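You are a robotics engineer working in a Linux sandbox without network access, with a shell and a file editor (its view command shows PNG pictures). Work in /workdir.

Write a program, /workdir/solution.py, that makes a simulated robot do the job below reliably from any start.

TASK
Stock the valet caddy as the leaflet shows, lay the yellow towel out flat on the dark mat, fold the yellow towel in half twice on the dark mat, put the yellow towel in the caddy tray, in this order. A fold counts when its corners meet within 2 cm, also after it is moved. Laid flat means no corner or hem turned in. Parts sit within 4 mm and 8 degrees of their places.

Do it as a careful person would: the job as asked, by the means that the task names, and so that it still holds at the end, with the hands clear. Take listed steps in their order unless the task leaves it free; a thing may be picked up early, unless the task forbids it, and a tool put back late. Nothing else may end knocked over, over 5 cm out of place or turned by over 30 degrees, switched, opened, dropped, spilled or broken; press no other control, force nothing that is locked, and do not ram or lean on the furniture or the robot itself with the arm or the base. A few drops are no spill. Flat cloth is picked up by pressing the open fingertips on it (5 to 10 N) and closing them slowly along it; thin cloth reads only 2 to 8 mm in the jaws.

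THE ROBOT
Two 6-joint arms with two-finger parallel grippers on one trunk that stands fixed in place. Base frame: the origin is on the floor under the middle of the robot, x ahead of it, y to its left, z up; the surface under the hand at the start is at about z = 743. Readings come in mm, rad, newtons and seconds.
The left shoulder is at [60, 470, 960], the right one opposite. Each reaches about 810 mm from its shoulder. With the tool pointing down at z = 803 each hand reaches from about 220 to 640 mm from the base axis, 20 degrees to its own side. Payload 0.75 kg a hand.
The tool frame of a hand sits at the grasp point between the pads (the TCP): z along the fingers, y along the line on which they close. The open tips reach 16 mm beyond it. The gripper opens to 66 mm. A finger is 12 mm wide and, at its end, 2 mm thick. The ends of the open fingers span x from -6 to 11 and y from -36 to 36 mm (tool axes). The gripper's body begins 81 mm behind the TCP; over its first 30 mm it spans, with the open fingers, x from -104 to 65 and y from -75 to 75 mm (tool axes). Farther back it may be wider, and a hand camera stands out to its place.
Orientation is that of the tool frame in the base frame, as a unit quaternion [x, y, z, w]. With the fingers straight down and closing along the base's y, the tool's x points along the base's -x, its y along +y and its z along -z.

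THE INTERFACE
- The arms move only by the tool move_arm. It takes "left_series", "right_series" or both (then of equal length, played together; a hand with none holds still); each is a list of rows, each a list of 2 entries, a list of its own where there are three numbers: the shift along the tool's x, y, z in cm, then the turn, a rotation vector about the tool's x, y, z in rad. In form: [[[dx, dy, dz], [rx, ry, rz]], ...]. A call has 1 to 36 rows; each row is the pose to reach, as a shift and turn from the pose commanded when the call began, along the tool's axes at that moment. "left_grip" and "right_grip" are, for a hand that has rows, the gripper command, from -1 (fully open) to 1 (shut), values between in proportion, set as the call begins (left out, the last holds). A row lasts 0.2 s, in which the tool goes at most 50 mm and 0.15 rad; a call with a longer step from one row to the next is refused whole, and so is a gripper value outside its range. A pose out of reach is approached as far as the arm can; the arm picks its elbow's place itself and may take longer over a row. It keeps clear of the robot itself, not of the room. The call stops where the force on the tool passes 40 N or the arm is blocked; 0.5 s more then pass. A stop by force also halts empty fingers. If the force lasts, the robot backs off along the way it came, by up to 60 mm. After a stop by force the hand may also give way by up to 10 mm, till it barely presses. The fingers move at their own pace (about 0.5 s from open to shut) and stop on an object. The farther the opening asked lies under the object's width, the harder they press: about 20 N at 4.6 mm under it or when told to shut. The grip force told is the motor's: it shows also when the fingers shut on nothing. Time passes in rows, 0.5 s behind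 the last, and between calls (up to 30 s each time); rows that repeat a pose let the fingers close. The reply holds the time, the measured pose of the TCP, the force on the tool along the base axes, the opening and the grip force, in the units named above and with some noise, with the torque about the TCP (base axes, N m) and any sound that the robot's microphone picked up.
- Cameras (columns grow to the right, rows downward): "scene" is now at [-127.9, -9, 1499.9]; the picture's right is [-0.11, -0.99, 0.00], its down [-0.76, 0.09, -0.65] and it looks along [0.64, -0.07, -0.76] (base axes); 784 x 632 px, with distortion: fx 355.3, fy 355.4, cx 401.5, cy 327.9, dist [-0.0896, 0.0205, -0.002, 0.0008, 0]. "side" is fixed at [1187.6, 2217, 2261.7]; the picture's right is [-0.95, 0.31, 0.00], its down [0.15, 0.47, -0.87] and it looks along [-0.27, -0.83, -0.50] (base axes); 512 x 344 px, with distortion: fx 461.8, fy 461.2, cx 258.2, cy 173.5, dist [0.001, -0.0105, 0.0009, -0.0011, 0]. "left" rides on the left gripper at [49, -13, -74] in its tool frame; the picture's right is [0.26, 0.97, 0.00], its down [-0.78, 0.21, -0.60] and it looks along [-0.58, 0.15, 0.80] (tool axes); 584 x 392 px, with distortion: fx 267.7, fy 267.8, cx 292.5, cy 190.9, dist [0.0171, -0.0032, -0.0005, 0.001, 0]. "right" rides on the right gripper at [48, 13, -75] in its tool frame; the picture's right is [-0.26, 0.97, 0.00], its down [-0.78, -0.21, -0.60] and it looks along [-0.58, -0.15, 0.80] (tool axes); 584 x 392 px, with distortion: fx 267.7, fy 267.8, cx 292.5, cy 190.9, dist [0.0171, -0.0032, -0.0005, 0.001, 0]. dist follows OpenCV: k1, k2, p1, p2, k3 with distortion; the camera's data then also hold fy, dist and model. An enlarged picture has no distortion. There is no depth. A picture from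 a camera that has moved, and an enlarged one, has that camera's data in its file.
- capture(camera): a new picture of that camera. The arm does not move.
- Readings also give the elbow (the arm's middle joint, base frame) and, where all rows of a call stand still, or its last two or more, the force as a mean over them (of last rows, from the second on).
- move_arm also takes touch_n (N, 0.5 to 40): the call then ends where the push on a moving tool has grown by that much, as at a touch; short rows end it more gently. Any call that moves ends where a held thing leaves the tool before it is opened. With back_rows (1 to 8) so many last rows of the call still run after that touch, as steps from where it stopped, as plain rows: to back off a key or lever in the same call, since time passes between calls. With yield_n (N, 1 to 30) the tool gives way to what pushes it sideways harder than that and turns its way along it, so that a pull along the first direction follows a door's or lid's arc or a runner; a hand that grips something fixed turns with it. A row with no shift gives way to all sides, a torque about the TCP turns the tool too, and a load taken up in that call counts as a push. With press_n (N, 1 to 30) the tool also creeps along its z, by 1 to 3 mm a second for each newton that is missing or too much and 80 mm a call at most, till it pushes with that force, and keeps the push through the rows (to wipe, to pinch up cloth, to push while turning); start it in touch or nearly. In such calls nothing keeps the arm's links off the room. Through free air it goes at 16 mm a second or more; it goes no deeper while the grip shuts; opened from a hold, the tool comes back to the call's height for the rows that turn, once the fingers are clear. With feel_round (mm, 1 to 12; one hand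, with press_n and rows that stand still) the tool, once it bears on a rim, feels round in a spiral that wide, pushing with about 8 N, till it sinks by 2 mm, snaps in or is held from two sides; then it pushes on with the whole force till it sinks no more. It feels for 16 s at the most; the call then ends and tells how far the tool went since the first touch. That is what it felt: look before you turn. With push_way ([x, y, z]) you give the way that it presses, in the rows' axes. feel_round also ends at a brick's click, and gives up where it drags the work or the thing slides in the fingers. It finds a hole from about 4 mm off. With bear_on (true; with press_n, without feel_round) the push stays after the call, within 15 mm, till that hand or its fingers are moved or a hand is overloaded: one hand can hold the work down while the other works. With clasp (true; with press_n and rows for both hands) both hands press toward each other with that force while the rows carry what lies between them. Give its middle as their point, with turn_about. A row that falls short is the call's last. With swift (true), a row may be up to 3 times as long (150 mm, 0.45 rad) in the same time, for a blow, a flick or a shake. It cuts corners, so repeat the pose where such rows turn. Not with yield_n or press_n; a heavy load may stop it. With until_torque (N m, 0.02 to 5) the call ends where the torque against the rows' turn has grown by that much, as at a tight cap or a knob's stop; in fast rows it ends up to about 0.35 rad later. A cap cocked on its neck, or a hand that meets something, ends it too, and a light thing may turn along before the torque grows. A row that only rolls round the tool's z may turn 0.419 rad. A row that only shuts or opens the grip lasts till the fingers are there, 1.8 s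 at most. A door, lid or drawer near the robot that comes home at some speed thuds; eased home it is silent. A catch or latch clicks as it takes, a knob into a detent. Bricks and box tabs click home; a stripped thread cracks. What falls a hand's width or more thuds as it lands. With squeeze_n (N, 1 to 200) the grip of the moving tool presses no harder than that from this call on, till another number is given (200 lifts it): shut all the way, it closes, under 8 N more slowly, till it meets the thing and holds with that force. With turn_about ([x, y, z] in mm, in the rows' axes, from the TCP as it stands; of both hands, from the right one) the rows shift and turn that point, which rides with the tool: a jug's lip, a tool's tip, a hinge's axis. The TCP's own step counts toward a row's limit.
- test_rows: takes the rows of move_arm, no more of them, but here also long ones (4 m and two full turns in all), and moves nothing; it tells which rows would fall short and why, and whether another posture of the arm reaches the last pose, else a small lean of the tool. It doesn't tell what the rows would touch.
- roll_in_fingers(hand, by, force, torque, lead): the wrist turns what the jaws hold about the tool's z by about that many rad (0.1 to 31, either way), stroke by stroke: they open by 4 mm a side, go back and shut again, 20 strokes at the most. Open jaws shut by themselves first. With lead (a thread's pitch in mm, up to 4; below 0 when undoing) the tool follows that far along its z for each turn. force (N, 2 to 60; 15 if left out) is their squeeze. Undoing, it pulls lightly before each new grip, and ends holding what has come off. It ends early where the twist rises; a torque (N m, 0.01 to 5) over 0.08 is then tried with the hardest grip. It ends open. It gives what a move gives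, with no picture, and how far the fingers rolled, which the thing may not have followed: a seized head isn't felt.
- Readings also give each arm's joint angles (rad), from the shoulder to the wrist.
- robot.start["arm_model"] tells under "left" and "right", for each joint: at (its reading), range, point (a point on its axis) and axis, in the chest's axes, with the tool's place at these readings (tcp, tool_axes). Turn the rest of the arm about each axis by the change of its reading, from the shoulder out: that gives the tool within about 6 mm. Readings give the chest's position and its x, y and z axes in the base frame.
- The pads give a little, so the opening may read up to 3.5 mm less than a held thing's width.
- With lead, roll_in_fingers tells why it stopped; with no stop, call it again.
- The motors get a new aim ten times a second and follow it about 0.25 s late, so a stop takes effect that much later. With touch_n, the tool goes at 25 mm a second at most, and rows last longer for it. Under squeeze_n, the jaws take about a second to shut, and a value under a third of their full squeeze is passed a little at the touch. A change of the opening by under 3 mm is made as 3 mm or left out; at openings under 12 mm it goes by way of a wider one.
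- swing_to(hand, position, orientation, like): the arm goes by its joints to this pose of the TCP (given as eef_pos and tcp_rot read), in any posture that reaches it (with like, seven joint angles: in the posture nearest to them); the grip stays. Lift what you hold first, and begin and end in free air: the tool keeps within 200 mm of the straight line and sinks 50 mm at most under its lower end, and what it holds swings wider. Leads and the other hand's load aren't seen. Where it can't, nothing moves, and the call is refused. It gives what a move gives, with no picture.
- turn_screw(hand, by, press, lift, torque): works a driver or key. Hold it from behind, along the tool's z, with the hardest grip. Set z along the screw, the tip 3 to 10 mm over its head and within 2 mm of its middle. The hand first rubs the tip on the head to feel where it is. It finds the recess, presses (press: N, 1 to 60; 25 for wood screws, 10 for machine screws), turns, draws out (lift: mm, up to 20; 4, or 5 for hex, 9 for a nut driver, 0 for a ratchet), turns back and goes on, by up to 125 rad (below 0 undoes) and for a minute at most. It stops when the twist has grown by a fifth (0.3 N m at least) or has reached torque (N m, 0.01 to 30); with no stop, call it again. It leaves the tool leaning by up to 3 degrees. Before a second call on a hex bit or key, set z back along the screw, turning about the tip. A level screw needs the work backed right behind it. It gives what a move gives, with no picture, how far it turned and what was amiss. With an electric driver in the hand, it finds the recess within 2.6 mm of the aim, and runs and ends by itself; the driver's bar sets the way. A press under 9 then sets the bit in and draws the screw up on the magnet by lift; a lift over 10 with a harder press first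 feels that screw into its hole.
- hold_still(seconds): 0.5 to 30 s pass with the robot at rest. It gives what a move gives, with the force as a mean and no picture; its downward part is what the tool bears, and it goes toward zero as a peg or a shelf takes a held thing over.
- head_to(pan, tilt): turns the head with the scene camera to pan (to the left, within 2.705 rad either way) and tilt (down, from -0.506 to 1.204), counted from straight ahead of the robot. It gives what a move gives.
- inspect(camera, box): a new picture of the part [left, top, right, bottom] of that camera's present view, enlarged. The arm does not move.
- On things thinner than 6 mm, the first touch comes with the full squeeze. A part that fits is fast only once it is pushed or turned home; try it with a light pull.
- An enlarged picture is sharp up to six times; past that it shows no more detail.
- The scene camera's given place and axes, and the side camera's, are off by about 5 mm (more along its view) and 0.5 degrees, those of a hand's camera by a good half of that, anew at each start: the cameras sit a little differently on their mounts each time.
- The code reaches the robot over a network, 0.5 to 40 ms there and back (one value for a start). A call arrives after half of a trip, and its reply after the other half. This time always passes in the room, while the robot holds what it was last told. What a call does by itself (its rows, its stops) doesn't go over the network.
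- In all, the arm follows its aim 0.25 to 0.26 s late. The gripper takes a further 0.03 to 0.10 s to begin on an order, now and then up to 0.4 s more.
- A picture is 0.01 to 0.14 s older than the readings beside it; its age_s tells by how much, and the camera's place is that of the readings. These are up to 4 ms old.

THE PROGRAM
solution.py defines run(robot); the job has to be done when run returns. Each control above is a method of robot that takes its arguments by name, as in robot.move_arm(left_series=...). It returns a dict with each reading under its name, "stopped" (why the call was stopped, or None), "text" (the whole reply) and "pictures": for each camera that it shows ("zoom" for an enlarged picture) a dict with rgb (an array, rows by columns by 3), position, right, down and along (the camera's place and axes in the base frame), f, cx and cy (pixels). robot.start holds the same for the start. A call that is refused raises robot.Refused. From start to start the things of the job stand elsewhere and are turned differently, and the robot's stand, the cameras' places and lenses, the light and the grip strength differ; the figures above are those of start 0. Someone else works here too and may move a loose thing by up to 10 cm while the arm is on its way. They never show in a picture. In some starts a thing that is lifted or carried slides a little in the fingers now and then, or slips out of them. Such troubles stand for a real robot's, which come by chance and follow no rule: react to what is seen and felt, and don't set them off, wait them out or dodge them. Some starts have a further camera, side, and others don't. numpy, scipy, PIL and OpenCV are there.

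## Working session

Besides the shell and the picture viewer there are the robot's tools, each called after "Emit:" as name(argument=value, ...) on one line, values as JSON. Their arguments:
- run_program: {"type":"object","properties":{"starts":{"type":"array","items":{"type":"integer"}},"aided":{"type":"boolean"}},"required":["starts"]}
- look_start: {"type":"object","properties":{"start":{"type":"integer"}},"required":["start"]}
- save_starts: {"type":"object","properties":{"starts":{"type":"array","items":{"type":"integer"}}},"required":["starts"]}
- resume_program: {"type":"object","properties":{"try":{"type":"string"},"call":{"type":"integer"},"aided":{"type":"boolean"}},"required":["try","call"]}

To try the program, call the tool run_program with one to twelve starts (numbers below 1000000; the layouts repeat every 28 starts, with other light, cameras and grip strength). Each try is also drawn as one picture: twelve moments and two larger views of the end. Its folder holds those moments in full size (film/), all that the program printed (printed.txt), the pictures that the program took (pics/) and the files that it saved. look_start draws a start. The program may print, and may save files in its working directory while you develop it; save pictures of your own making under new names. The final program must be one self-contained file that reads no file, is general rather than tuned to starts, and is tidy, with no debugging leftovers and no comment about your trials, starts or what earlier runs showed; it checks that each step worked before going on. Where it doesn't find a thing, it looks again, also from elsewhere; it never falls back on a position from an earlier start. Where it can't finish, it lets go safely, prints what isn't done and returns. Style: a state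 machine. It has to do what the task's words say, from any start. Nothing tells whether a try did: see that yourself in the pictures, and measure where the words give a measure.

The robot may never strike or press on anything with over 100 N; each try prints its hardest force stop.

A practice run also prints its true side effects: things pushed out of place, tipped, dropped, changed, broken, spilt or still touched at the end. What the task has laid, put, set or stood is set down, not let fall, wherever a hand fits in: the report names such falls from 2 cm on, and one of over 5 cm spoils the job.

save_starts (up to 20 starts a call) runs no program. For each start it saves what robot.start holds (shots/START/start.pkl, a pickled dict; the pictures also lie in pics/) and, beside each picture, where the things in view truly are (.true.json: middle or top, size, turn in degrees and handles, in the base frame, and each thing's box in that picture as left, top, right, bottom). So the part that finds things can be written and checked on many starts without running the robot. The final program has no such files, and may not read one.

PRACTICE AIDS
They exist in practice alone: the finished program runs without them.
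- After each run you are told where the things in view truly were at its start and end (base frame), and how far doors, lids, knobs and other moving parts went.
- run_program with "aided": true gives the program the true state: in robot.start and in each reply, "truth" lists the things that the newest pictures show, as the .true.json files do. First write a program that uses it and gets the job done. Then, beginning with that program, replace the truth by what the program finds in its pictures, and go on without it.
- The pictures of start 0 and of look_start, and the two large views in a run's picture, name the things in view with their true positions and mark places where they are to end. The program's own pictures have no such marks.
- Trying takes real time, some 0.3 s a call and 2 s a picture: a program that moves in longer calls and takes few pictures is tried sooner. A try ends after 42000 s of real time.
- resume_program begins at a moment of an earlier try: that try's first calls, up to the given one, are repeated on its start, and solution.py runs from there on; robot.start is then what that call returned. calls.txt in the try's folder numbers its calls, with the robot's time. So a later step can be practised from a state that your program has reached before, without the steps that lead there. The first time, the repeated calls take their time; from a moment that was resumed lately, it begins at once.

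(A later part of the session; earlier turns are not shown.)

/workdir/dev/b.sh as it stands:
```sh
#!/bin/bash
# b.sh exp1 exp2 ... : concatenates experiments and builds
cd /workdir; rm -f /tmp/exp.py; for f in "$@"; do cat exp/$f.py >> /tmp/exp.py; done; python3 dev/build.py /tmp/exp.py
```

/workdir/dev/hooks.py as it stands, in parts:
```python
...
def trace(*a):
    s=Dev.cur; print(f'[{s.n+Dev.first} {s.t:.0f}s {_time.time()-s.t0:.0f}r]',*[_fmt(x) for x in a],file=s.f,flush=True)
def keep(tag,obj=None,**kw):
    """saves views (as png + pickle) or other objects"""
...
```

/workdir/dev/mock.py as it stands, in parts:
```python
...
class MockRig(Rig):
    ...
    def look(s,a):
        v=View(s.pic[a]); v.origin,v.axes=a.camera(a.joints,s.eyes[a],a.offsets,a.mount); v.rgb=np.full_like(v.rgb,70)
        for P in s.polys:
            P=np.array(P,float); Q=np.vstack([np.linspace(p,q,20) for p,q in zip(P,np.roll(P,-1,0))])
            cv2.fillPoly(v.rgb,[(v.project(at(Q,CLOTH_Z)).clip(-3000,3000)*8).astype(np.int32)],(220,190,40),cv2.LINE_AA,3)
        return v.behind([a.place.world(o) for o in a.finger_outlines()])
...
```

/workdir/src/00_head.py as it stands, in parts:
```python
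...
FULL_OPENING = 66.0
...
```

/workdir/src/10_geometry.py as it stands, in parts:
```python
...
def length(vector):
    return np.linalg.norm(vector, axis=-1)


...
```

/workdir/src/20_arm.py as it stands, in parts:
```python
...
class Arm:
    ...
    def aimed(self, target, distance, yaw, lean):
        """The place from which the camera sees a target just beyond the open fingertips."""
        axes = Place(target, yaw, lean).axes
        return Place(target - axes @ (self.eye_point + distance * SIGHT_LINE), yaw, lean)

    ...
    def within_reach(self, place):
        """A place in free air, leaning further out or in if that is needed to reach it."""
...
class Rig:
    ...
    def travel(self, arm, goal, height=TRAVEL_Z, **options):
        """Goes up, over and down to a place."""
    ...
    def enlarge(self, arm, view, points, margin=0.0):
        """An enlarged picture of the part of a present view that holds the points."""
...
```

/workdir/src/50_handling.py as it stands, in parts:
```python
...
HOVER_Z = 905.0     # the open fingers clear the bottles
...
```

```bash
cd /workdir && cat src/60_towel.py src/80_stock.py; cat exp/full.py exp/tw.py exp/res.py | cut -c1-300; cat exp/cm.py; cat dev/mkres.py
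```

```text
# ---------------------------------------------------------------- seeing the towel

SIDE = 314.0
CLOTH_Z = MAT_Z + 1.5


@dataclass
class Corner:
    """A point of the towel's outline, the ways of its two edges, how far these run straight,
    and how little it looks like a single square corner lying flat."""
    point: np.ndarray
    ways: np.ndarray
    runs: np.ndarray
    flaw: float

    @property
    def inward(self):
        return unit(self.ways.sum(0))


def fit_line(points):
    """A point on the line through some points, and its way from the first to the last."""
    middle = points.mean(0)
    way = np.linalg.svd(points - middle, full_matrices=False)[2][0]
    return middle, way * np.sign(way @ (points[-1] - points[0]))


def crossing(first, second):
    (a, u), (b, v) = first, second
    return a + u * ((b - a) @ across(v)) / (u @ across(v) + 1e-9)


class Outline:
    """The towel from above, pieced together from views, on a grid of 1 mm around a point."""

    def __init__(self, views, around, reach=420):
        self.views = views
        self.low = np.round(around[:2]) - reach
        grid = at(plan_grid(self.low, self.low + 2 * reach, 1.0), CLOTH_Z)
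        total, weights = np.zeros(grid.shape[:2] + (2,)), np.zeros(grid.shape[:2])
        for view in views:
            rays = grid - view.origin
            steep = -unit(rays)[..., 2]
            weight = view.sees(grid) * (steep > 0.6) * (400 * steep / length(rays)) ** 6
            layers = np.dstack([likeness(view.rgb, "yellow"), view.rgb[..., 0] / towel_red(view)])
            total += weight[..., None] * view.sample(layers, grid)
            weights += weight
        yellow, self.shade = np.moveaxis(total / (weights[..., None] + 1e-9), -1, 0)
        self.seen = weights > 0
        labels, count = ndimage.label(grown(shrunk(blurred(yellow, 1.0) > 0.5, 2), 4))
        sizes = np.bincount(labels.ravel(), minlength=2)[1:]
        self.mask = ndimage.binary_fill_holes((labels == sizes.argmax() + 1) & (blurred(yellow, 1.0) > 0.5))
        self.area = float(self.mask.sum())
        self.border = np.zeros((0, 2))
        if self.area > 1000:
            contours = cv2.findContours(self.mask.astype(np.uint8), cv2.RETR_EXTERNAL, cv2.CHAIN_APPROX_NONE)[0]
            points = ndimage.gaussian_filter1d(max(contours, key=len)[:, 0, ::-1].astype(float), 1.5, axis=0, mode="wrap")
            run = np.r_[0, np.cumsum(length(np.diff(points, axis=0)))]
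            self.border = self.low + np.stack([np.interp(np.arange(run[-1]), run, c) for c in points.T], -1)

    def value(self, image, points):
        return pick(image, (np.asarray(points)[..., :2] - self.low)[..., ::-1])

    @property
    def middle(self):
        return self.low + np.argwhere(self.mask).mean(0)

    def box(self):
        """The least rectangle around the outline: its frame, turned least, and its size."""
        middle, size, degrees = cv2.minAreaRect(self.border.astype(np.float32))
        quarters = round(degrees / 90)
        return Frame(np.array(middle), math.radians(degrees - 90 * quarters)), np.roll(size, quarters)

    def quad(self):
        """Where the lines of its four edges meet: far left, near left, near right, far right."""
        frame, size = self.box()
        local, lines = frame.local(self.border) / (size / 2), []
        for axis, sign in ((0, 1), (1, 1), (0, -1), (1, -1)):
            edge = (sign * local[:, axis] > 0.6) & (np.abs(local[:, 1 - axis]) < 0.6)
            if edge.sum() < 20:
                raise Trouble("the towel has no four edges")
            lines.append(fit_line(self.border[edge][np.argsort(local[edge, 1 - axis])]))
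        return np.array([crossing(lines[i], lines[(i + 1) % 4]) for i in range(4)])

    def dent(self):
        """How far the outline stays inside its least rectangle at the most."""
        frame, size = self.box()
        corners = frame.world(size / 2 * np.array([[1, 1], [-1, 1], [-1, -1], [1, -1]]))
        rim = np.linspace(corners, np.roll(corners, 1, 0), 30).reshape(-1, 1, 2)
        return float(length(rim - self.border).min(1).max())

    def cut_off(self):
        """The points of the border beyond which nothing was seen."""
        return self.border[self.value(grown(~self.seen, 6), self.border) > 0.5]

    def corners(self):
        """The outline's points, the most like a flat corner first."""
        border = self.border
        before, after = (unit(np.roll(border, k, 0) - border) for k in (22, -22))
        sharp = (before * after).sum(1) - 2 * (self.value(self.mask, border + 8 * unit(before + after)) < 0.5)
        peaks = np.nonzero((sharp == ndimage.maximum_filter1d(sharp, 41, mode="wrap")) & (sharp > -0.7))[0]
        creases = length(np.dstack(np.gradient(blurred(self.shade, 1.5)))) * shrunk(self.mask, 6)
        found = []
        for peak in peaks:
            arms = [border[(peak + sign * np.arange(5, int(SIDE) + 20)) % len(border)] for sign in (1, -1)]
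            lines = [fit_line(arm[:35]) for arm in arms]
            ways = np.array([way for _, way in lines])
            point = crossing(*lines)
            blunt = length(point - border[peak])
            if blunt > 25:
                point = border[peak]
            sector = point + np.linspace(0, 45, 23)[:, None, None] * unit(np.linspace(*ways, 15))
            crease = np.percentile(self.value(creases, sector), 95)
            unseen = self.value(grown(~self.seen, 6), sector).max()
            parts = [abs(ways[0] @ ways[1]) / 0.25, max(blunt - 2.5, 0) / 3, crease / 0.012, 9 * unseen]
            found.append(Corner(point, ways, np.array([straight_run(point, arm) for arm in arms]), float(length(parts))))
            found[-1].parts = parts  # dev
        return sorted(found, key=lambda corner: corner.flaw)


def straight_run(start, points):
    """How far a row of points keeps to a straight line from its start."""
    for count in range(len(points), 10, -5):
        offsets = points[:count] - start
        if np.abs(offsets @ across(unit(offsets[-1]))).max() < 2 + 0.03 * count:
            return float(length(offsets[-1]))
    return 0.0


def towel_red(view):
    """The red of the towel where it is well lit."""
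    reds = view.rgb[..., 0][likeness(view.rgb, "yellow") > 0.5]
    return float(np.percentile(reds, 70)) if len(reds) > 50 else 200.0


def glance(rig, arm, target):
    """The towel's outline near a point, as one hand sees it from two sides."""
    views = []
    places = arm.viewpoints(at(target, CLOTH_Z), 330, HOVER_Z + 20)
    for place in [place for place in places if hands_apart(place, rig.other(arm).place) > 40][:2]:
        rig.travel(arm, place, height=HOVER_Z + 40, opening=FULL_OPENING, pause=2)
        views.append(rig.look(arm))
    keep('scan', views, around=target)  # dev
    outline = Outline(views, target)
    if len(outline.border) == 0:
        raise Trouble("the towel is not where it was laid")
    return outline


def scan(rig, arms, around, distance=430.0):
    """Looks down on the towel near a point till its whole outline has been seen."""
    views, target, used = [], np.array(around[:2], float), Counter()
    for _ in range(6):
        arm = min(arms, key=lambda arm: length(target - arm.shoulder[:2]))
        places = arm.viewpoints(at(target, CLOTH_Z), distance, HOVER_Z + 40)
        if not places:
            break
        if rig.other(arm) in arms:
            rig.rest(rig.other(arm))
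        key = tuple(np.round(target / 80))
        rig.travel(arm, places[used[key] % len(places)], height=HOVER_Z + 40, opening=FULL_OPENING, pause=2)
        used[key] += 1
        views.append(rig.look(arm))
        outline = Outline(views, around)
        gaps = outline.cut_off()
        if len(gaps) == 0:
            keep('scan', views, around=around)  # dev
            return outline
        farthest = gaps[length(gaps - outline.middle).argmax()]
        target = gaps[length(gaps - farthest) < 120].mean(0)
    keep('scan', views, around=around)  # dev
    raise Trouble("the towel is not to be seen whole")


# ---------------------------------------------------------------- the job

class State(Enum):
    CALIBRATE = auto()
    READ_LEAFLET = auto()
    FIND_CADDY = auto()
    FIND_PARTS = auto()
    NEXT_PART = auto()
    HAND_OVER = auto()
    SEAT_PART = auto()
    CHECK_STOCK = auto()
    FIND_TOWEL = auto()
    DRAW_OUT = auto()
    DOUBLE = auto()
    TAKE_SECOND = auto()
    TAKE_CORNERS = auto()
    SPREAD = auto()
    FOLD_ONCE = auto()
    FOLD_AGAIN = auto()
    STOW = auto()
    DONE = auto()


class Stocking:
    """The states that find the bench's things and stock the caddy."""

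    def __init__(self, robot):
        self.rig = Rig(robot)
        self.first_views = [View(picture) for name, picture in robot.start["pictures"].items() if name != "side"]
        self.failures = Counter()
        self.mat = self.caddy = self.layout = self.part = None
        self.feet = {}          # where the parts stand that are not yet in the caddy
        self.seated = []

    def standing(self, but=None):
        loose = [(part.shape, foot) for part, foot in self.feet.items() if part is not but]
        return loose + [(part.shape, self.seat_of(part)) for part in self.seated]

    def seat_of(self, part):
        return at(self.caddy.world(self.layout[part]), HOLE_Z)

    def level_at(self, xy):
        return MAT_Z if np.all(np.abs(self.mat.local(xy)) < MAT_HALF) else BENCH_Z

    def looks(self, arm, targets, distance, turn=0):
        """Views down on some points; each further turn takes them from another side."""
        views = []
        for target in targets:
            places = arm.viewpoints(target, distance, HOVER_Z + 40)
            if places:
                self.rig.travel(arm, places[turn % len(places)], height=HOVER_Z + 40,
                                opening=FULL_OPENING, pause=2)
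                views.append(self.rig.look(arm))
        return views

    def calibrate(self):
        rig, turn = self.rig, self.failures[State.CALIBRATE]
        mat = self.mat or rough_mat(self.first_views)
        middle = mat.origin if mat else rig.left.shoulder[:2] * [1, 0] + [400.0, 0.0]
        for arm in rig.arms:
            rig.rest(arm)
        shots = [shot for arm in rig.arms for shot in survey(rig, arm, middle, 1 - 0.06 * turn)]
        self.mat = rough_mat([view for _, view in shots])
        if self.mat is None:
            raise Trouble("the mat is not to be seen")
        self.mat, misfit = calibrate(rig, self.mat, shots)
        trace('cal', self.mat.origin, self.mat.yaw * 1000, misfit)  # dev
        keep('cal', dict(mat=self.mat, L=(rig.left.offsets, rig.left.mount), R=(rig.right.offsets, rig.right.mount)))  # dev
        if misfit > 0.6:
            raise Trouble("the pictures of the mat do not agree")
        for arm in rig.arms:
            balance_white(arm, self.mat, [view for own, view in shots if own is arm])
        return State.READ_LEAFLET

    def read_leaflet(self):
        rig, arm, turn = self.rig, self.rig.right, self.failures[State.READ_LEAFLET]
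        for sideways in (-200, -80, -320, 40, 160):
            target = at(self.mat.world([MAT_HALF[0] + 90, sideways - 30 * turn]), 850.0 - 20 * turn)
            place = arm.aimed(target, 400, 0.0, np.array([0.7 - 0.1 * turn, 0.0]))
            if not arm.reaches(place):
                continue
            rig.go({arm: place}, opening=FULL_OPENING, pause=2)
            view = rig.look(arm)
            keep('leaf', view)  # dev
            for corners in caddy_drawings(view)[:3]:
                close = rig.enlarge(arm, view, view.origin + 400 * view.sight(corners) @ view.axes.T, 8)
                keep('leafz', close)  # dev
                for outline in caddy_drawings(close)[:2]:
                    self.layout = read_drawing(close, outline)
                    if self.layout:
                        trace('leaflet', sideways, [self.layout[part][0] for part in PARTS])  # dev
                        return State.FIND_CADDY
        raise Trouble("the leaflet could not be read")

    def refined_caddy(self, view, caddy, *covering):
        for part in self.seated:
            view = without(view, part.shape, at(caddy.world(self.layout[part]), HOLE_Z))
        return measure_caddy(view, caddy, [self.layout[part] for part in (*self.seated, *covering)])

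    def locate_caddy(self, turn=0):
        arm, views = self.rig.right, []
        around = self.caddy.origin if self.caddy else self.mat.world([0.0, -2 * MAT_HALF[1]])
        for shift in ([0, 0], [0, -150], [120, 0], [-100, 0], [0, 150]):
            views += self.looks(arm, [at(around + shift, BLOCK_Z)], 420, turn)
            caddy, sure = find_caddy(views, around - 250, around + 250)
            trace('caddy', sure, caddy and caddy.origin)  # dev
            if sure > 0.45:
                for view in self.looks(arm, [at(caddy.world(BLOCK.mean(0)), BLOCK_Z)], 330, turn):
                    views.append(view)
                    caddy = find_caddy([view], caddy.origin - 30, caddy.origin + 30)[0] or caddy
                    caddy = self.refined_caddy(view, caddy)
                    if caddy:
                        self.caddy = caddy
                        return view
        raise Trouble("the caddy is not to be seen")

    def find_caddy(self):
        self.locate_caddy(self.failures[State.FIND_CADDY])
        self.rig.rest(self.rig.right)
        return State.FIND_PARTS

    def find_parts(self):
        rig, turn = self.rig, sum(self.failures.values())
        wanted = [part for part in PARTS if part not in self.seated]
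        low, high = self.mat.origin + WORK_AREA
        views = []
        for arm, rows, least in ((rig.left, (480, 330), 0.45), (rig.left, (180, 40), 0.4),
                                 (rig.right, (-100, -350), 0.3)):
            rig.rest(rig.other(arm))
            spots = [[-130, rows[1]], [-130, rows[0]], [20, rows[0]], [20, rows[1]]]
            views += self.looks(arm, at(self.mat.world(spots), 800.0), 360, turn)
            found = find_parts(views, wanted, low, high)
            keep('items', views)  # dev
            trace('parts', *[(part.colour, xy, sure) for part, (xy, sure) in found.items()])  # dev
            self.feet = {part: at(xy, self.level_at(xy)) for part, (xy, sure) in found.items() if sure > least}
            if len(self.feet) == len(wanted):
                return State.NEXT_PART
        raise Trouble("not all parts are to be seen")

    def next_part(self):
        if not self.feet:
            return State.CHECK_STOCK
        middle = self.handover_spot()
        self.part = min(self.feet, key=lambda part: (part.shape is STICK, length(self.feet[part] - middle)))
        near = length(self.feet[self.part][:2] - self.rig.right.shoulder[:2]) < 570
        return State.SEAT_PART if near else State.HAND_OVER

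    def handover_spot(self, part=None):
        """A free spot on the mat, as near to both shoulders as may be."""
        spots = self.mat.world(plan_grid(30 - MAT_HALF, MAT_HALF - 29, 10.0).reshape(-1, 2))
        cost = np.max([length(spots - arm.shoulder[:2]) for arm in self.rig.arms], 0)
        cost += 2 * np.maximum(DECK_X + 110 - spots[:, 0], 0)
        for _, foot in self.standing(but=part) if part else []:
            cost += 3 * np.maximum(90 - length(spots - foot[:2]), 0)
        return at(spots[cost.argmin()], MAT_Z)

    def hand_over(self):
        rig, part = self.rig, self.part
        standing = self.standing(but=part)
        rig.rest(rig.right)
        pick_up(rig, rig.left, part, self.feet[part], grips(part), standing)
        self.feet[part] = set_down(rig, rig.left, self.handover_spot(part), standing)
        return State.SEAT_PART

    def seat_part(self):
        rig, arm, part = self.rig, self.rig.right, self.part
        rig.rest(rig.left)
        standing = self.standing(but=part)
        load = best_grip(rig, arm, grips(part), self.seat_of(part), standing)[0]
        pick_up(rig, arm, part, self.feet[part], [load], standing)
        yaw = best_grip(rig, arm, [arm.load], self.seat_of(part), standing)[1].yaw
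        carry(rig, arm, at(self.seat_of(part), BLOCK_Z + 30), yaw, standing)
        for attempt in range(3):
            view = check_load(rig, arm, play=3.0 if attempt else 1.2)
            view = without(view, part.shape, arm.place.world(arm.load.foot))
            caddy = self.refined_caddy(view, self.caddy, part)
            if caddy is None:
                raise Trouble("the caddy is not where it was")
            trace('  caddy moved', caddy.origin - self.caddy.origin, (caddy.yaw - self.caddy.yaw) * 1000)  # dev
            self.caddy = caddy
            nudge = 1.5 * (attempt > 0) * heading(2.4 * (attempt + 2 * self.failures[State.SEAT_PART]))
            if sink_into(rig, arm, self.seat_of(part)[:2] + nudge, yaw):
                release(rig, arm)
                report(part)  # dev
                del self.feet[part]
                self.seated.append(part)
                return State.NEXT_PART if self.in_its_hole(rig.look(arm), part) else State.CHECK_STOCK
            rig.go({arm: arm.load.place(at(self.seat_of(part), BLOCK_Z + 25), yaw)}, speed=50, pause=2)
        raise Trouble(f"the {part.name} does not go into its hole")

    def in_its_hole(self, view, part):
        seat = self.seat_of(part)
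        sure = find_parts([view], [part], seat[:2] - 6, seat[:2] + 6, HOLE_Z)[part][1]
        trace('  seated', part.colour, sure)  # dev
        return sure > 0.35

    def check_stock(self):
        doubtful = list(self.seated)
        for turn in range(4):
            view = self.locate_caddy(turn)
            keep('stock', view, caddy=self.caddy)  # dev
            doubtful = [part for part in doubtful if not self.in_its_hole(view, part)]
            if not doubtful:
                break
        self.rig.rest(self.rig.right)
        self.seated = [part for part in self.seated if part not in doubtful]
        if doubtful:
            raise Trouble(f"the {doubtful[0].name} does not stand in its hole")
        return State.FIND_TOWEL if len(self.seated) == len(PARTS) else State.FIND_PARTS

    def let_go(self):
        """Stands a held part on the mat and raises both hands."""
        for arm in self.rig.arms:
            if arm.load and abs(arm.width - 2 * arm.load.shape.radius) > 7:
                arm.load = None
            if arm.load:
                self.feet[self.part] = set_down(self.rig, arm, self.handover_spot(self.part),
                                                self.standing(but=self.part))


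def main(robot): run_job(Job(robot),State.CALIBRATE)
run=guarded(main)
def main(robot): run_job(resumed(robot,Job),State.FIND_TOWEL)
run=guarded(main)

import base64 as _b
_RES=_pickle.loads(_b.b64decode(b'gASVOgsAAAAAAABdlH2UKIwDa2V5lIwWbnVtcHkuX2NvcmUubXVsdGlhcnJheZSMDF9yZWNvbnN0cnVjdJSTlIwFbnVtcHmUjAduZGFycmF5lJOUSwCFlEMBYpSHlFKUKEsBSwaFlGgGjAVkdHlwZZSTlIwCZjiUiYiHlFKUKEsDjAE8lE5OTkr/////Sv////9LAHSUYolDMDMzMzMzs39AMzMzMzNTZkDNzMzMzK6QQM3MzMzMVHRAZmZmZmYOfcDNzMzMzH
def resumed(robot,cls):
    s=robot.start; d=min(_RES,key=lambda d:length(d['key']-np.r_[s['left_eef_pos'],s['right_eef_pos']]))
    robot.start={**s,**d['start'],'pictures':{n:robot.capture(camera=n)['pictures'][n] for n in ('left','right')}}
    job=cls(robot); Dev.first=d['call']; job.resume_name=d['name']; trace('RESUMED',d['name'])
    for a,c in zip(job.rig.arms,d['arms']): a.offsets,a.mount,a.gains=c['offsets'],c['mount'],c['gains']
    job.mat=Frame(*d['mat']); job.caddy=Frame(*d['caddy']); save_job(job)
    return job
Dev.jaws=True
X=np.array([1.,0]); Y=ALONG_Y
def box_of(o):
    c,(w,h),a=cv2.minAreaRect(o.border.astype(np.float32)); a=math.radians(a)
    if abs(wrap(2*a))>math.pi/2: w,h,a=h,w,a+math.pi/2
    return Frame(np.array(c),wrap(2*a)/2),np.array([w,h])
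def place_at(arm,p,axis,level,yaw0,least=0.):
    return min(pinch_places(arm,p,axis,level,least,2*PINCH_GAP),key=lambda q:abs(q.yaw-yaw0))
def tilted(place,way,angle): return replace(place,lean=place.lean+angle*np.asarray(way)).with_tip(place.tip)
def view(rig,arm,p,tag):
    o=glance(rig,arm,np.array(p,float)); towel(tag); return o
def quad_of(o,F,sz):
    """lines of the four edges in box order: +x,+y,-x,-y ; returns corners (++,-+,--,+-)"""
    loc=F.local(o.border); lines=[]
    for ax,sg in ((0,1),(1,1),(0,-1),(1,-1)):
        m=(sg*loc[:,ax]>sz[ax]/2-35)&(np.abs(loc[:,1-ax])<sz[1-ax]/2-36)
        P=o.border[m]; P=P[np.argsort(loc[m,1-ax])]; lines.append(fit_line(P))
    return np.array([crossing(lines[i],lines[(i+1)%4]) for i in range(4)])
def fold_dist(c):
    d=length(c[:,None]-c[None]); return np.round(d[np.triu_indices(4,1)])
def closeup(rig,arm,p,yaw,lean,dist=150,half=35,tag='close'):
    pl=arm.aimed(np.array(p,float),dist,yaw,np.array(lean,float)); rig.travel(arm,pl,height=HOVER_Z+20,opening=FULL_OPENING,pause=2)
    v=rig.look(arm); P=np.array(p)+half*np.array([[1,1,0],[1,-1,0],[-1,1,0],[-1,-1,0],[0,0,.6]]); keep(tag,rig.enlarge(arm,v,P))
def laying2(start,way,drop,slide,low=7.):
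    pts=[(0.35*slide,drop),(0.2*drop+0.7*slide,0.85*drop),(0.5*drop+0.85*slide,0.68*drop),(0.8*drop+0.9*slide,0.41*drop),(0.94*drop+0.95*slide,0.21*drop),(drop+slide,low)]
    return np.array([at(start+a*way,MAT_Z+z) for a,z in pts])
def unpinch(rig,shifts,op=56.):
    for a in shifts:
        for _ in range(3):
            z=a.place.tip[2]; rig.press({a:STILL},PRESS,rows=5)
            if a.force[2]>5 and a.place.tip[2]>z-0.7: break
    trace('landed',*[a.place.tip for a in shifts]); [jaws(rig,a) for a in shifts]
    rig.press(shifts,PRESS,rows=9,opening=op); trace('opened',*[(a.place.tip,a.force[2]) for a in shifts]); [jaws(rig,a) for a in shifts]
    rig.go({a:a.within_reach(a.place.shifted(50*UP)) for a in shifts},speed=70)
"""mkres.py run:call ... -> exp/res.py, the calibration that resumed experiments need"""
from lib import *
import base64
out=[]
for a in sys.argv[1:]:
    run,call=a.split(':'); r='/workdir/runs/'+run; d=pickle.load(open(r+'/job.pkl','rb'))
    off=d.get('first',0)
    rep=[c[3] for c in calls(r) if c[0]+off<=int(call) and 'left_eef_pos' in c[3]][-1]
    st={k:d['start'][k] for k in ('arm_model','chest position')}
    out.append(dict(key=np.r_[rep['left_eef_pos'],rep['right_eef_pos']],start=st,arms=d['arms'],mat=d['mat'],caddy=d['caddy'],call=int(call),name=a))
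open('/workdir/exp/res.py','w').write('''
import base64 as _b
_RES=_pickle.loads(_b.b64decode(%r))
def resumed(robot,cls):
    s=robot.start; d=min(_RES,key=lambda d:length(d['key']-np.r_[s['left_eef_pos'],s['right_eef_pos']]))
    robot.start={**s,**d['start'],'pictures':{n:robot.capture(camera=n)['pictures'][n] for n in ('left','right')}}
    job=cls(robot); Dev.first=d['call']; job.resume_name=d['name']; trace('RESUMED',d['name'])
    for a,c in zip(job.rig.arms,d['arms']): a.offsets,a.mount,a.gains=c['offsets'],c['mount'],c['gains']
    job.mat=Frame(*d['mat']); job.caddy=Frame(*d['caddy']); save_job(job)
    return job
'''%base64.b64encode(pickle.dumps(out)))
```

```bash
cd /workdir && cat >> dev/hooks.py <<'EOF'
def fold_dist(c):
    d=length(c[:,None]-c[None]); return np.round(d[np.triu_indices(4,1)])
def closeup(rig,arm,p,yaw,lean,dist=150,half=35,tag='close'):
    try:
        pl=arm.within_reach(arm.aimed(np.array(p,float),dist,yaw,np.array(lean,float))); rig.travel(arm,pl,height=HOVER_Z+20,opening=FULL_OPENING,pause=2)
    except Trouble as t: trace('no closeup',t); return
    v=rig.look(arm); P=np.array(p)+half*np.array([[1,1,0],[1,-1,0],[-1,1,0],[-1,-1,0],[0,0,.6]]); keep(tag,rig.enlarge(arm,v,P))
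EOF
dev/b.sh full && cd dev && python3 dry2.py | tail -15; cat ../src/50_handling.py
```

```text
(385, -10) 0 ok 9 1.15
(385, -10) 1 ok 12 1.15
(385, 40) 0 ok 9 0.95
(385, 40) 1 ok 12 0.95
(435, -110) 0 ok 9 1.15
(435, -110) 1 ok 15 1.15
(435, 40) 0 ok 9 0.95
(435, 40) 1 ok 15 0.95
(485, -110) 0 ok 9 1.25
(485, -110) 1 FOLD_AGAI Trouble('the left hand does not reach the towel') [('fold_again', 188), ('press_down', 44)]
(485, -160) 0 ok 9 1.3
(485, -160) 1 FOLD_AGAI Trouble('the left hand does not reach the towel') [('fold_again', 188), ('press_down', 44)]
# ---------------------------------------------------------------- handling the parts

HOVER_Z = 905.0     # the open fingers clear the bottles


def hand_points(opening):
    """Points on the fingers, the camera and the gripper's body, in the tool's axes."""
    points = []
    for (z0, xs0, ys0), (z1, xs1, ys1) in zip(FINGER_SECTIONS, FINGER_SECTIONS[1:]):
        for share in np.linspace(0, 1, 5):
            xs, ys = (np.add(a, share * np.subtract(b, a)) for a, b in ((xs0, xs1), (ys0, ys1)))
            points += [[x, side * (opening / 2 + y), z0 + share * (z1 - z0)] for side in (1, -1)
                       for x in np.linspace(*xs, 3) for y in np.linspace(*ys, 3)]
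    points += [[x, y, -62] for x in (35, 55, 75) for y in (-35, 0, 35)]
    points += [[x, y, -81] for x in np.linspace(-104, 65, 9) for y in np.linspace(-75, 75, 7)]
    return np.array(points)


def clearance(place, opening, standing):
    """How far the hand at a place stays from the robot's deck and the standing parts."""
    points = place.world(hand_points(opening))
    gaps = [np.maximum(points[:, 0] - DECK_X, points[:, 2] - DECK_Z) - 10]
    for shape, foot in standing:
        apart, above = length(points[:, :2] - foot[:2]), points[:, 2] - foot[2]
        gaps += [np.maximum(apart - shape.radius, above - shape.height + shape.cap),
                 np.maximum(apart - shape.top_radius, above - shape.height)]
    return np.min(gaps)


@dataclass
class Load:
    """How an upright part sits in the fingers: its foot in the tool's axes, and how far the
    tool leans along its heading."""
    part: Part
    foot: np.ndarray
    pitch: float

    @classmethod
    def planned(cls, part, pitch):
        return cls(part, part.shape.grip * np.array([math.sin(pitch), 0.0, math.cos(pitch)]), pitch)

    @property
    def shape(self):
        return self.part.shape

    @property
    def axis(self):
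        return -np.array([math.sin(self.pitch), 0.0, math.cos(self.pitch)])

    @property
    def opening(self):
        return 2 * self.shape.radius + 11

    def place(self, foot, yaw):
        """The tool's place with the part upright on this foot."""
        place = Place(np.zeros(3), yaw, self.pitch * heading(yaw))
        return place.shifted(foot - place.world(self.foot))


def ranked_grips(arm, loads, foot, standing):
    """Pairs of load and tool place for a part standing on this foot, the best first."""
    found = []
    for load, roll in itertools.product(loads, np.arange(-2.6, 2.61, 0.13)):
        place = load.place(foot, arm.azimuth(foot) + roll)
        gap = clearance(place, load.opening, standing)
        found.append((min(gap, 8) + 0.3 * min(gap, 25) - 20 * abs(load.pitch) - 0.7 * abs(roll), load, place))
    spare = at(10 * heading(arm.azimuth(foot)), 50.0)
    for _, load, place in sorted(found, key=lambda entry: -entry[0]):
        if arm.reaches(place, place.shifted(spare)):
            yield load, place


def best_grip(rig, arm, loads, foot, standing):
    for load, place in itertools.islice(ranked_grips(arm, loads, foot, standing), 60):
        if foot[0] > DECK_X + 90 or rig.allows(arm, place.shifted([-4.0, 0.0, 0.0])):
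            trace('  grip gap', clearance(place, load.opening, standing), 'pitch', load.pitch, 'roll', place.yaw - arm.azimuth(foot))  # dev
            return load, place
    raise Trouble(f"the {arm.name} hand does not reach {np.round(foot)}")


def grips(part):
    return [Load.planned(part, pitch) for pitch in (0.0, 0.12, -0.12, 0.25, -0.25, 0.4, -0.4)]


def measure_held(view, tool, load, play):
    """The load as the hand's picture shows it, however far it has slid along its axis and
    within some play across it; None if the part's edges do not show."""
    def changed(values, slide):
        foot = load.foot - (slide + values[3]) * load.axis + [values[0], values[2], 0.0]
        return replace(load, foot=foot, pitch=load.pitch + (values[0] - values[1]) / load.shape.height)

    def edges(moved):
        return part_edges(load.shape, tool.world(moved.foot), tool.axes @ moved.axis, view.origin)

    spans = [play, 2.5, play / 3, 3.5]
    fits = [(*fit_edges(view, lambda values: edges(changed(values, slide)), spans, load.part.colour), slide)
            for slide in (0, 6, -6, 12, 18, 24, 30)]
    values, contrast, slide = max(fits, key=lambda fit: fit[1] * (1 - 0.005 * abs(fit[2])))
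    trace('  held', values, slide, contrast)  # dev
    return replace(changed(values, slide), pitch=load.pitch) if contrast > 0.2 else None


def check_load(rig, arm, play=1.2):
    """Makes sure that the part is still in the fingers, and takes in how it sits there."""
    if abs(arm.width - 2 * arm.load.shape.radius) > 7:
        arm.load = None
        raise Trouble("a part is not in the fingers")
    view = rig.look(arm)
    keep('held', view, tool=arm.place, load=(arm.load.foot, arm.load.pitch, arm.load.shape.height), part=arm.load.part.name)  # dev
    arm.load = measure_held(view, arm.place, arm.load, play) or arm.load
    return view


def pick_up(rig, arm, part, foot, loads, standing):
    """Takes an upright part, after a close look for it, and lifts it a little."""
    for _ in range(3):
        load, place = best_grip(rig, arm, loads, foot, standing)
        hover = arm.within_reach(place.at_height(HOVER_Z))
        rig.travel(arm, hover, height=HOVER_Z + 30, opening=load.opening, pause=2)
        view = rig.look(arm)
        xy, sure = find_parts([view], [part], foot[:2] - 110, foot[:2] + 110)[part]
        keep('hover', view, part=part.name, foot=foot)  # dev
        seen = measure_standing(view, part, at(xy, foot[2])) if sure > 0.35 else None
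        trace(part.colour, 'seen', sure, xy - foot[:2], None if seen is None else seen - foot)  # dev
        if seen is None:
            break
        moved, foot = length(seen - foot), seen
        if moved < 15:
            return grasp(rig, arm, load, foot, place.yaw)
    raise Trouble(f"the {part.name} is not where it was")


def grasp(rig, arm, load, foot, yaw):
    place = load.place(foot, yaw)
    above = place.at_height(foot[2] + load.shape.height + TIP + 10)
    rig.go({arm: above}, speed=80, pause=3)
    rig.settle(arm, above, within=2.0)
    if rig.move({arm: place}, touch_n=14, pause=2) and arm.place.point[2] > place.point[2] + 8:
        rig.go({arm: above}, speed=80)
        raise Trouble("the fingers met something on the way down")
    rig.settle(arm, place, within=2.0, tries=2)
    rig.stay([arm], 3, opening=0.0)
    up = UP @ arm.place.axes
    arm.load = Load(load.part, arm.place.local(foot) * [1, 0, 1], math.atan2(-up[0], -up[2]))
    trace('  shut', arm.width, arm.place.local(foot), up * 1000)  # dev
    rig.move({arm: arm.load.place(foot + 25 * UP, yaw)}, speed=80, pause=1)
    check_load(rig, arm, play=4.0)


def carry(rig, arm, foot, yaw, standing, lowest=BENCH_Z + 25):
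    """Brings the held part's foot to a point, as low as the standing parts allow."""
    load, here = arm.load, arm.place
    start = here.world(load.foot)
    shares = np.linspace(0, 1, 40)
    track = start + shares[:, None] * (foot - start)
    level = max(lowest, start[2], foot[2])
    for level in np.arange(level, BENCH_Z + 165, 15):
        places = [load.place(at(point, level), here.yaw + share * (yaw - here.yaw))
                  for point, share in zip(track, shares)]
        if (all(clearance(place, arm.width, standing) > 25 for place in places)
                and np.all(track[:, 0] > DECK_X + load.shape.radius + 20)
                and all(level > other[2] + shape.height + 22
                        or length(track[:, :2] - other[:2]).min() > shape.radius + load.shape.radius + 25
                        for shape, other in standing)):
            break
    path = [arm.within_reach(load.place(at(start, level), here.yaw)),
            arm.within_reach(load.place(at(foot, level), yaw)), load.place(foot, yaw)]
    trace('  carry at', level)  # dev
    for goal, speed in zip(path, (100, 180, 80)):
        if length(goal.point - arm.place.point) > 6 or goal is path[-1]:
            stopped = rig.move({arm: goal}, speed=speed, pause=2)
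            if arm.width < 2 * load.shape.radius - 7:
                arm.load = None
                raise Trouble("a part slipped out of the fingers")
            if stopped:
                raise Trouble(f"a carry ended early: {stopped}")


def release(rig, arm):
    """Opens a little and draws the fingers straight up off the part."""
    load, arm.load = arm.load, None
    rig.stay([arm], 3, opening=load.opening - 2)
    here = arm.place
    rise = here.world(load.foot)[2] + load.shape.height + TIP + 15 - here.point[2]
    rig.go({arm: here.shifted(0.4 * rise * UP)}, speed=50)
    rig.go({arm: arm.within_reach(here.shifted(rise * UP))}, speed=100)
    rig.go({arm: arm.within_reach(here.at_height(HOVER_Z + 30))})


def set_down(rig, arm, spot, standing):
    """Stands the held part on a spot and lets go; returns its foot."""
    yaw = best_grip(rig, arm, [arm.load], spot, standing)[1].yaw
    carry(rig, arm, spot + 30 * UP, yaw, standing)
    check_load(rig, arm)
    rig.go({arm: arm.load.place(spot + 10 * UP, yaw)}, speed=50, pause=1)
    for _ in range(3):
        rig.move({arm: arm.load.place(spot - 3 * UP, yaw)}, touch_n=12, pause=2)
        foot = arm.place.world(arm.load.foot)
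        trace('  set', foot - spot, arm.force)  # dev
        if foot[2] < spot[2] + 3:
            break
    release(rig, arm)
    return at(foot, spot[2])


def sink_into(rig, arm, hole, yaw):
    """Lowers the held part into a hole; tells whether it went in and down to the bottom."""
    load, rim = arm.load, at(hole, BLOCK_Z)
    for height in (12, 6):
        rig.go({arm: load.place(rim + height * UP, yaw)}, speed=40, pause=3)
    rig.settle(arm, load.place(rim + 6 * UP, yaw), load.foot, within=0.8, tries=4)
    here = arm.place
    stopped = rig.move({arm: here.shifted(rim - 9 * UP - here.world(load.foot))}, touch_n=14, pause=2)
    trace('  enter', bool(stopped), arm.place.world(load.foot) - rim, arm.force)  # dev
    if arm.place.world(load.foot)[2] > BLOCK_Z - 4.5:
        return False
    for _ in range(3):
        stopped = rig.move({arm: load.place(at(hole, HOLE_Z), yaw)}, touch_n=14, pause=2)
        trace('  sink', bool(stopped), arm.place.world(load.foot) - rim, arm.force)  # dev
        if arm.place.world(load.foot)[2] < HOLE_Z + 6:
            break
    return arm.place.world(load.foot)[2] < HOLE_Z + 14
```

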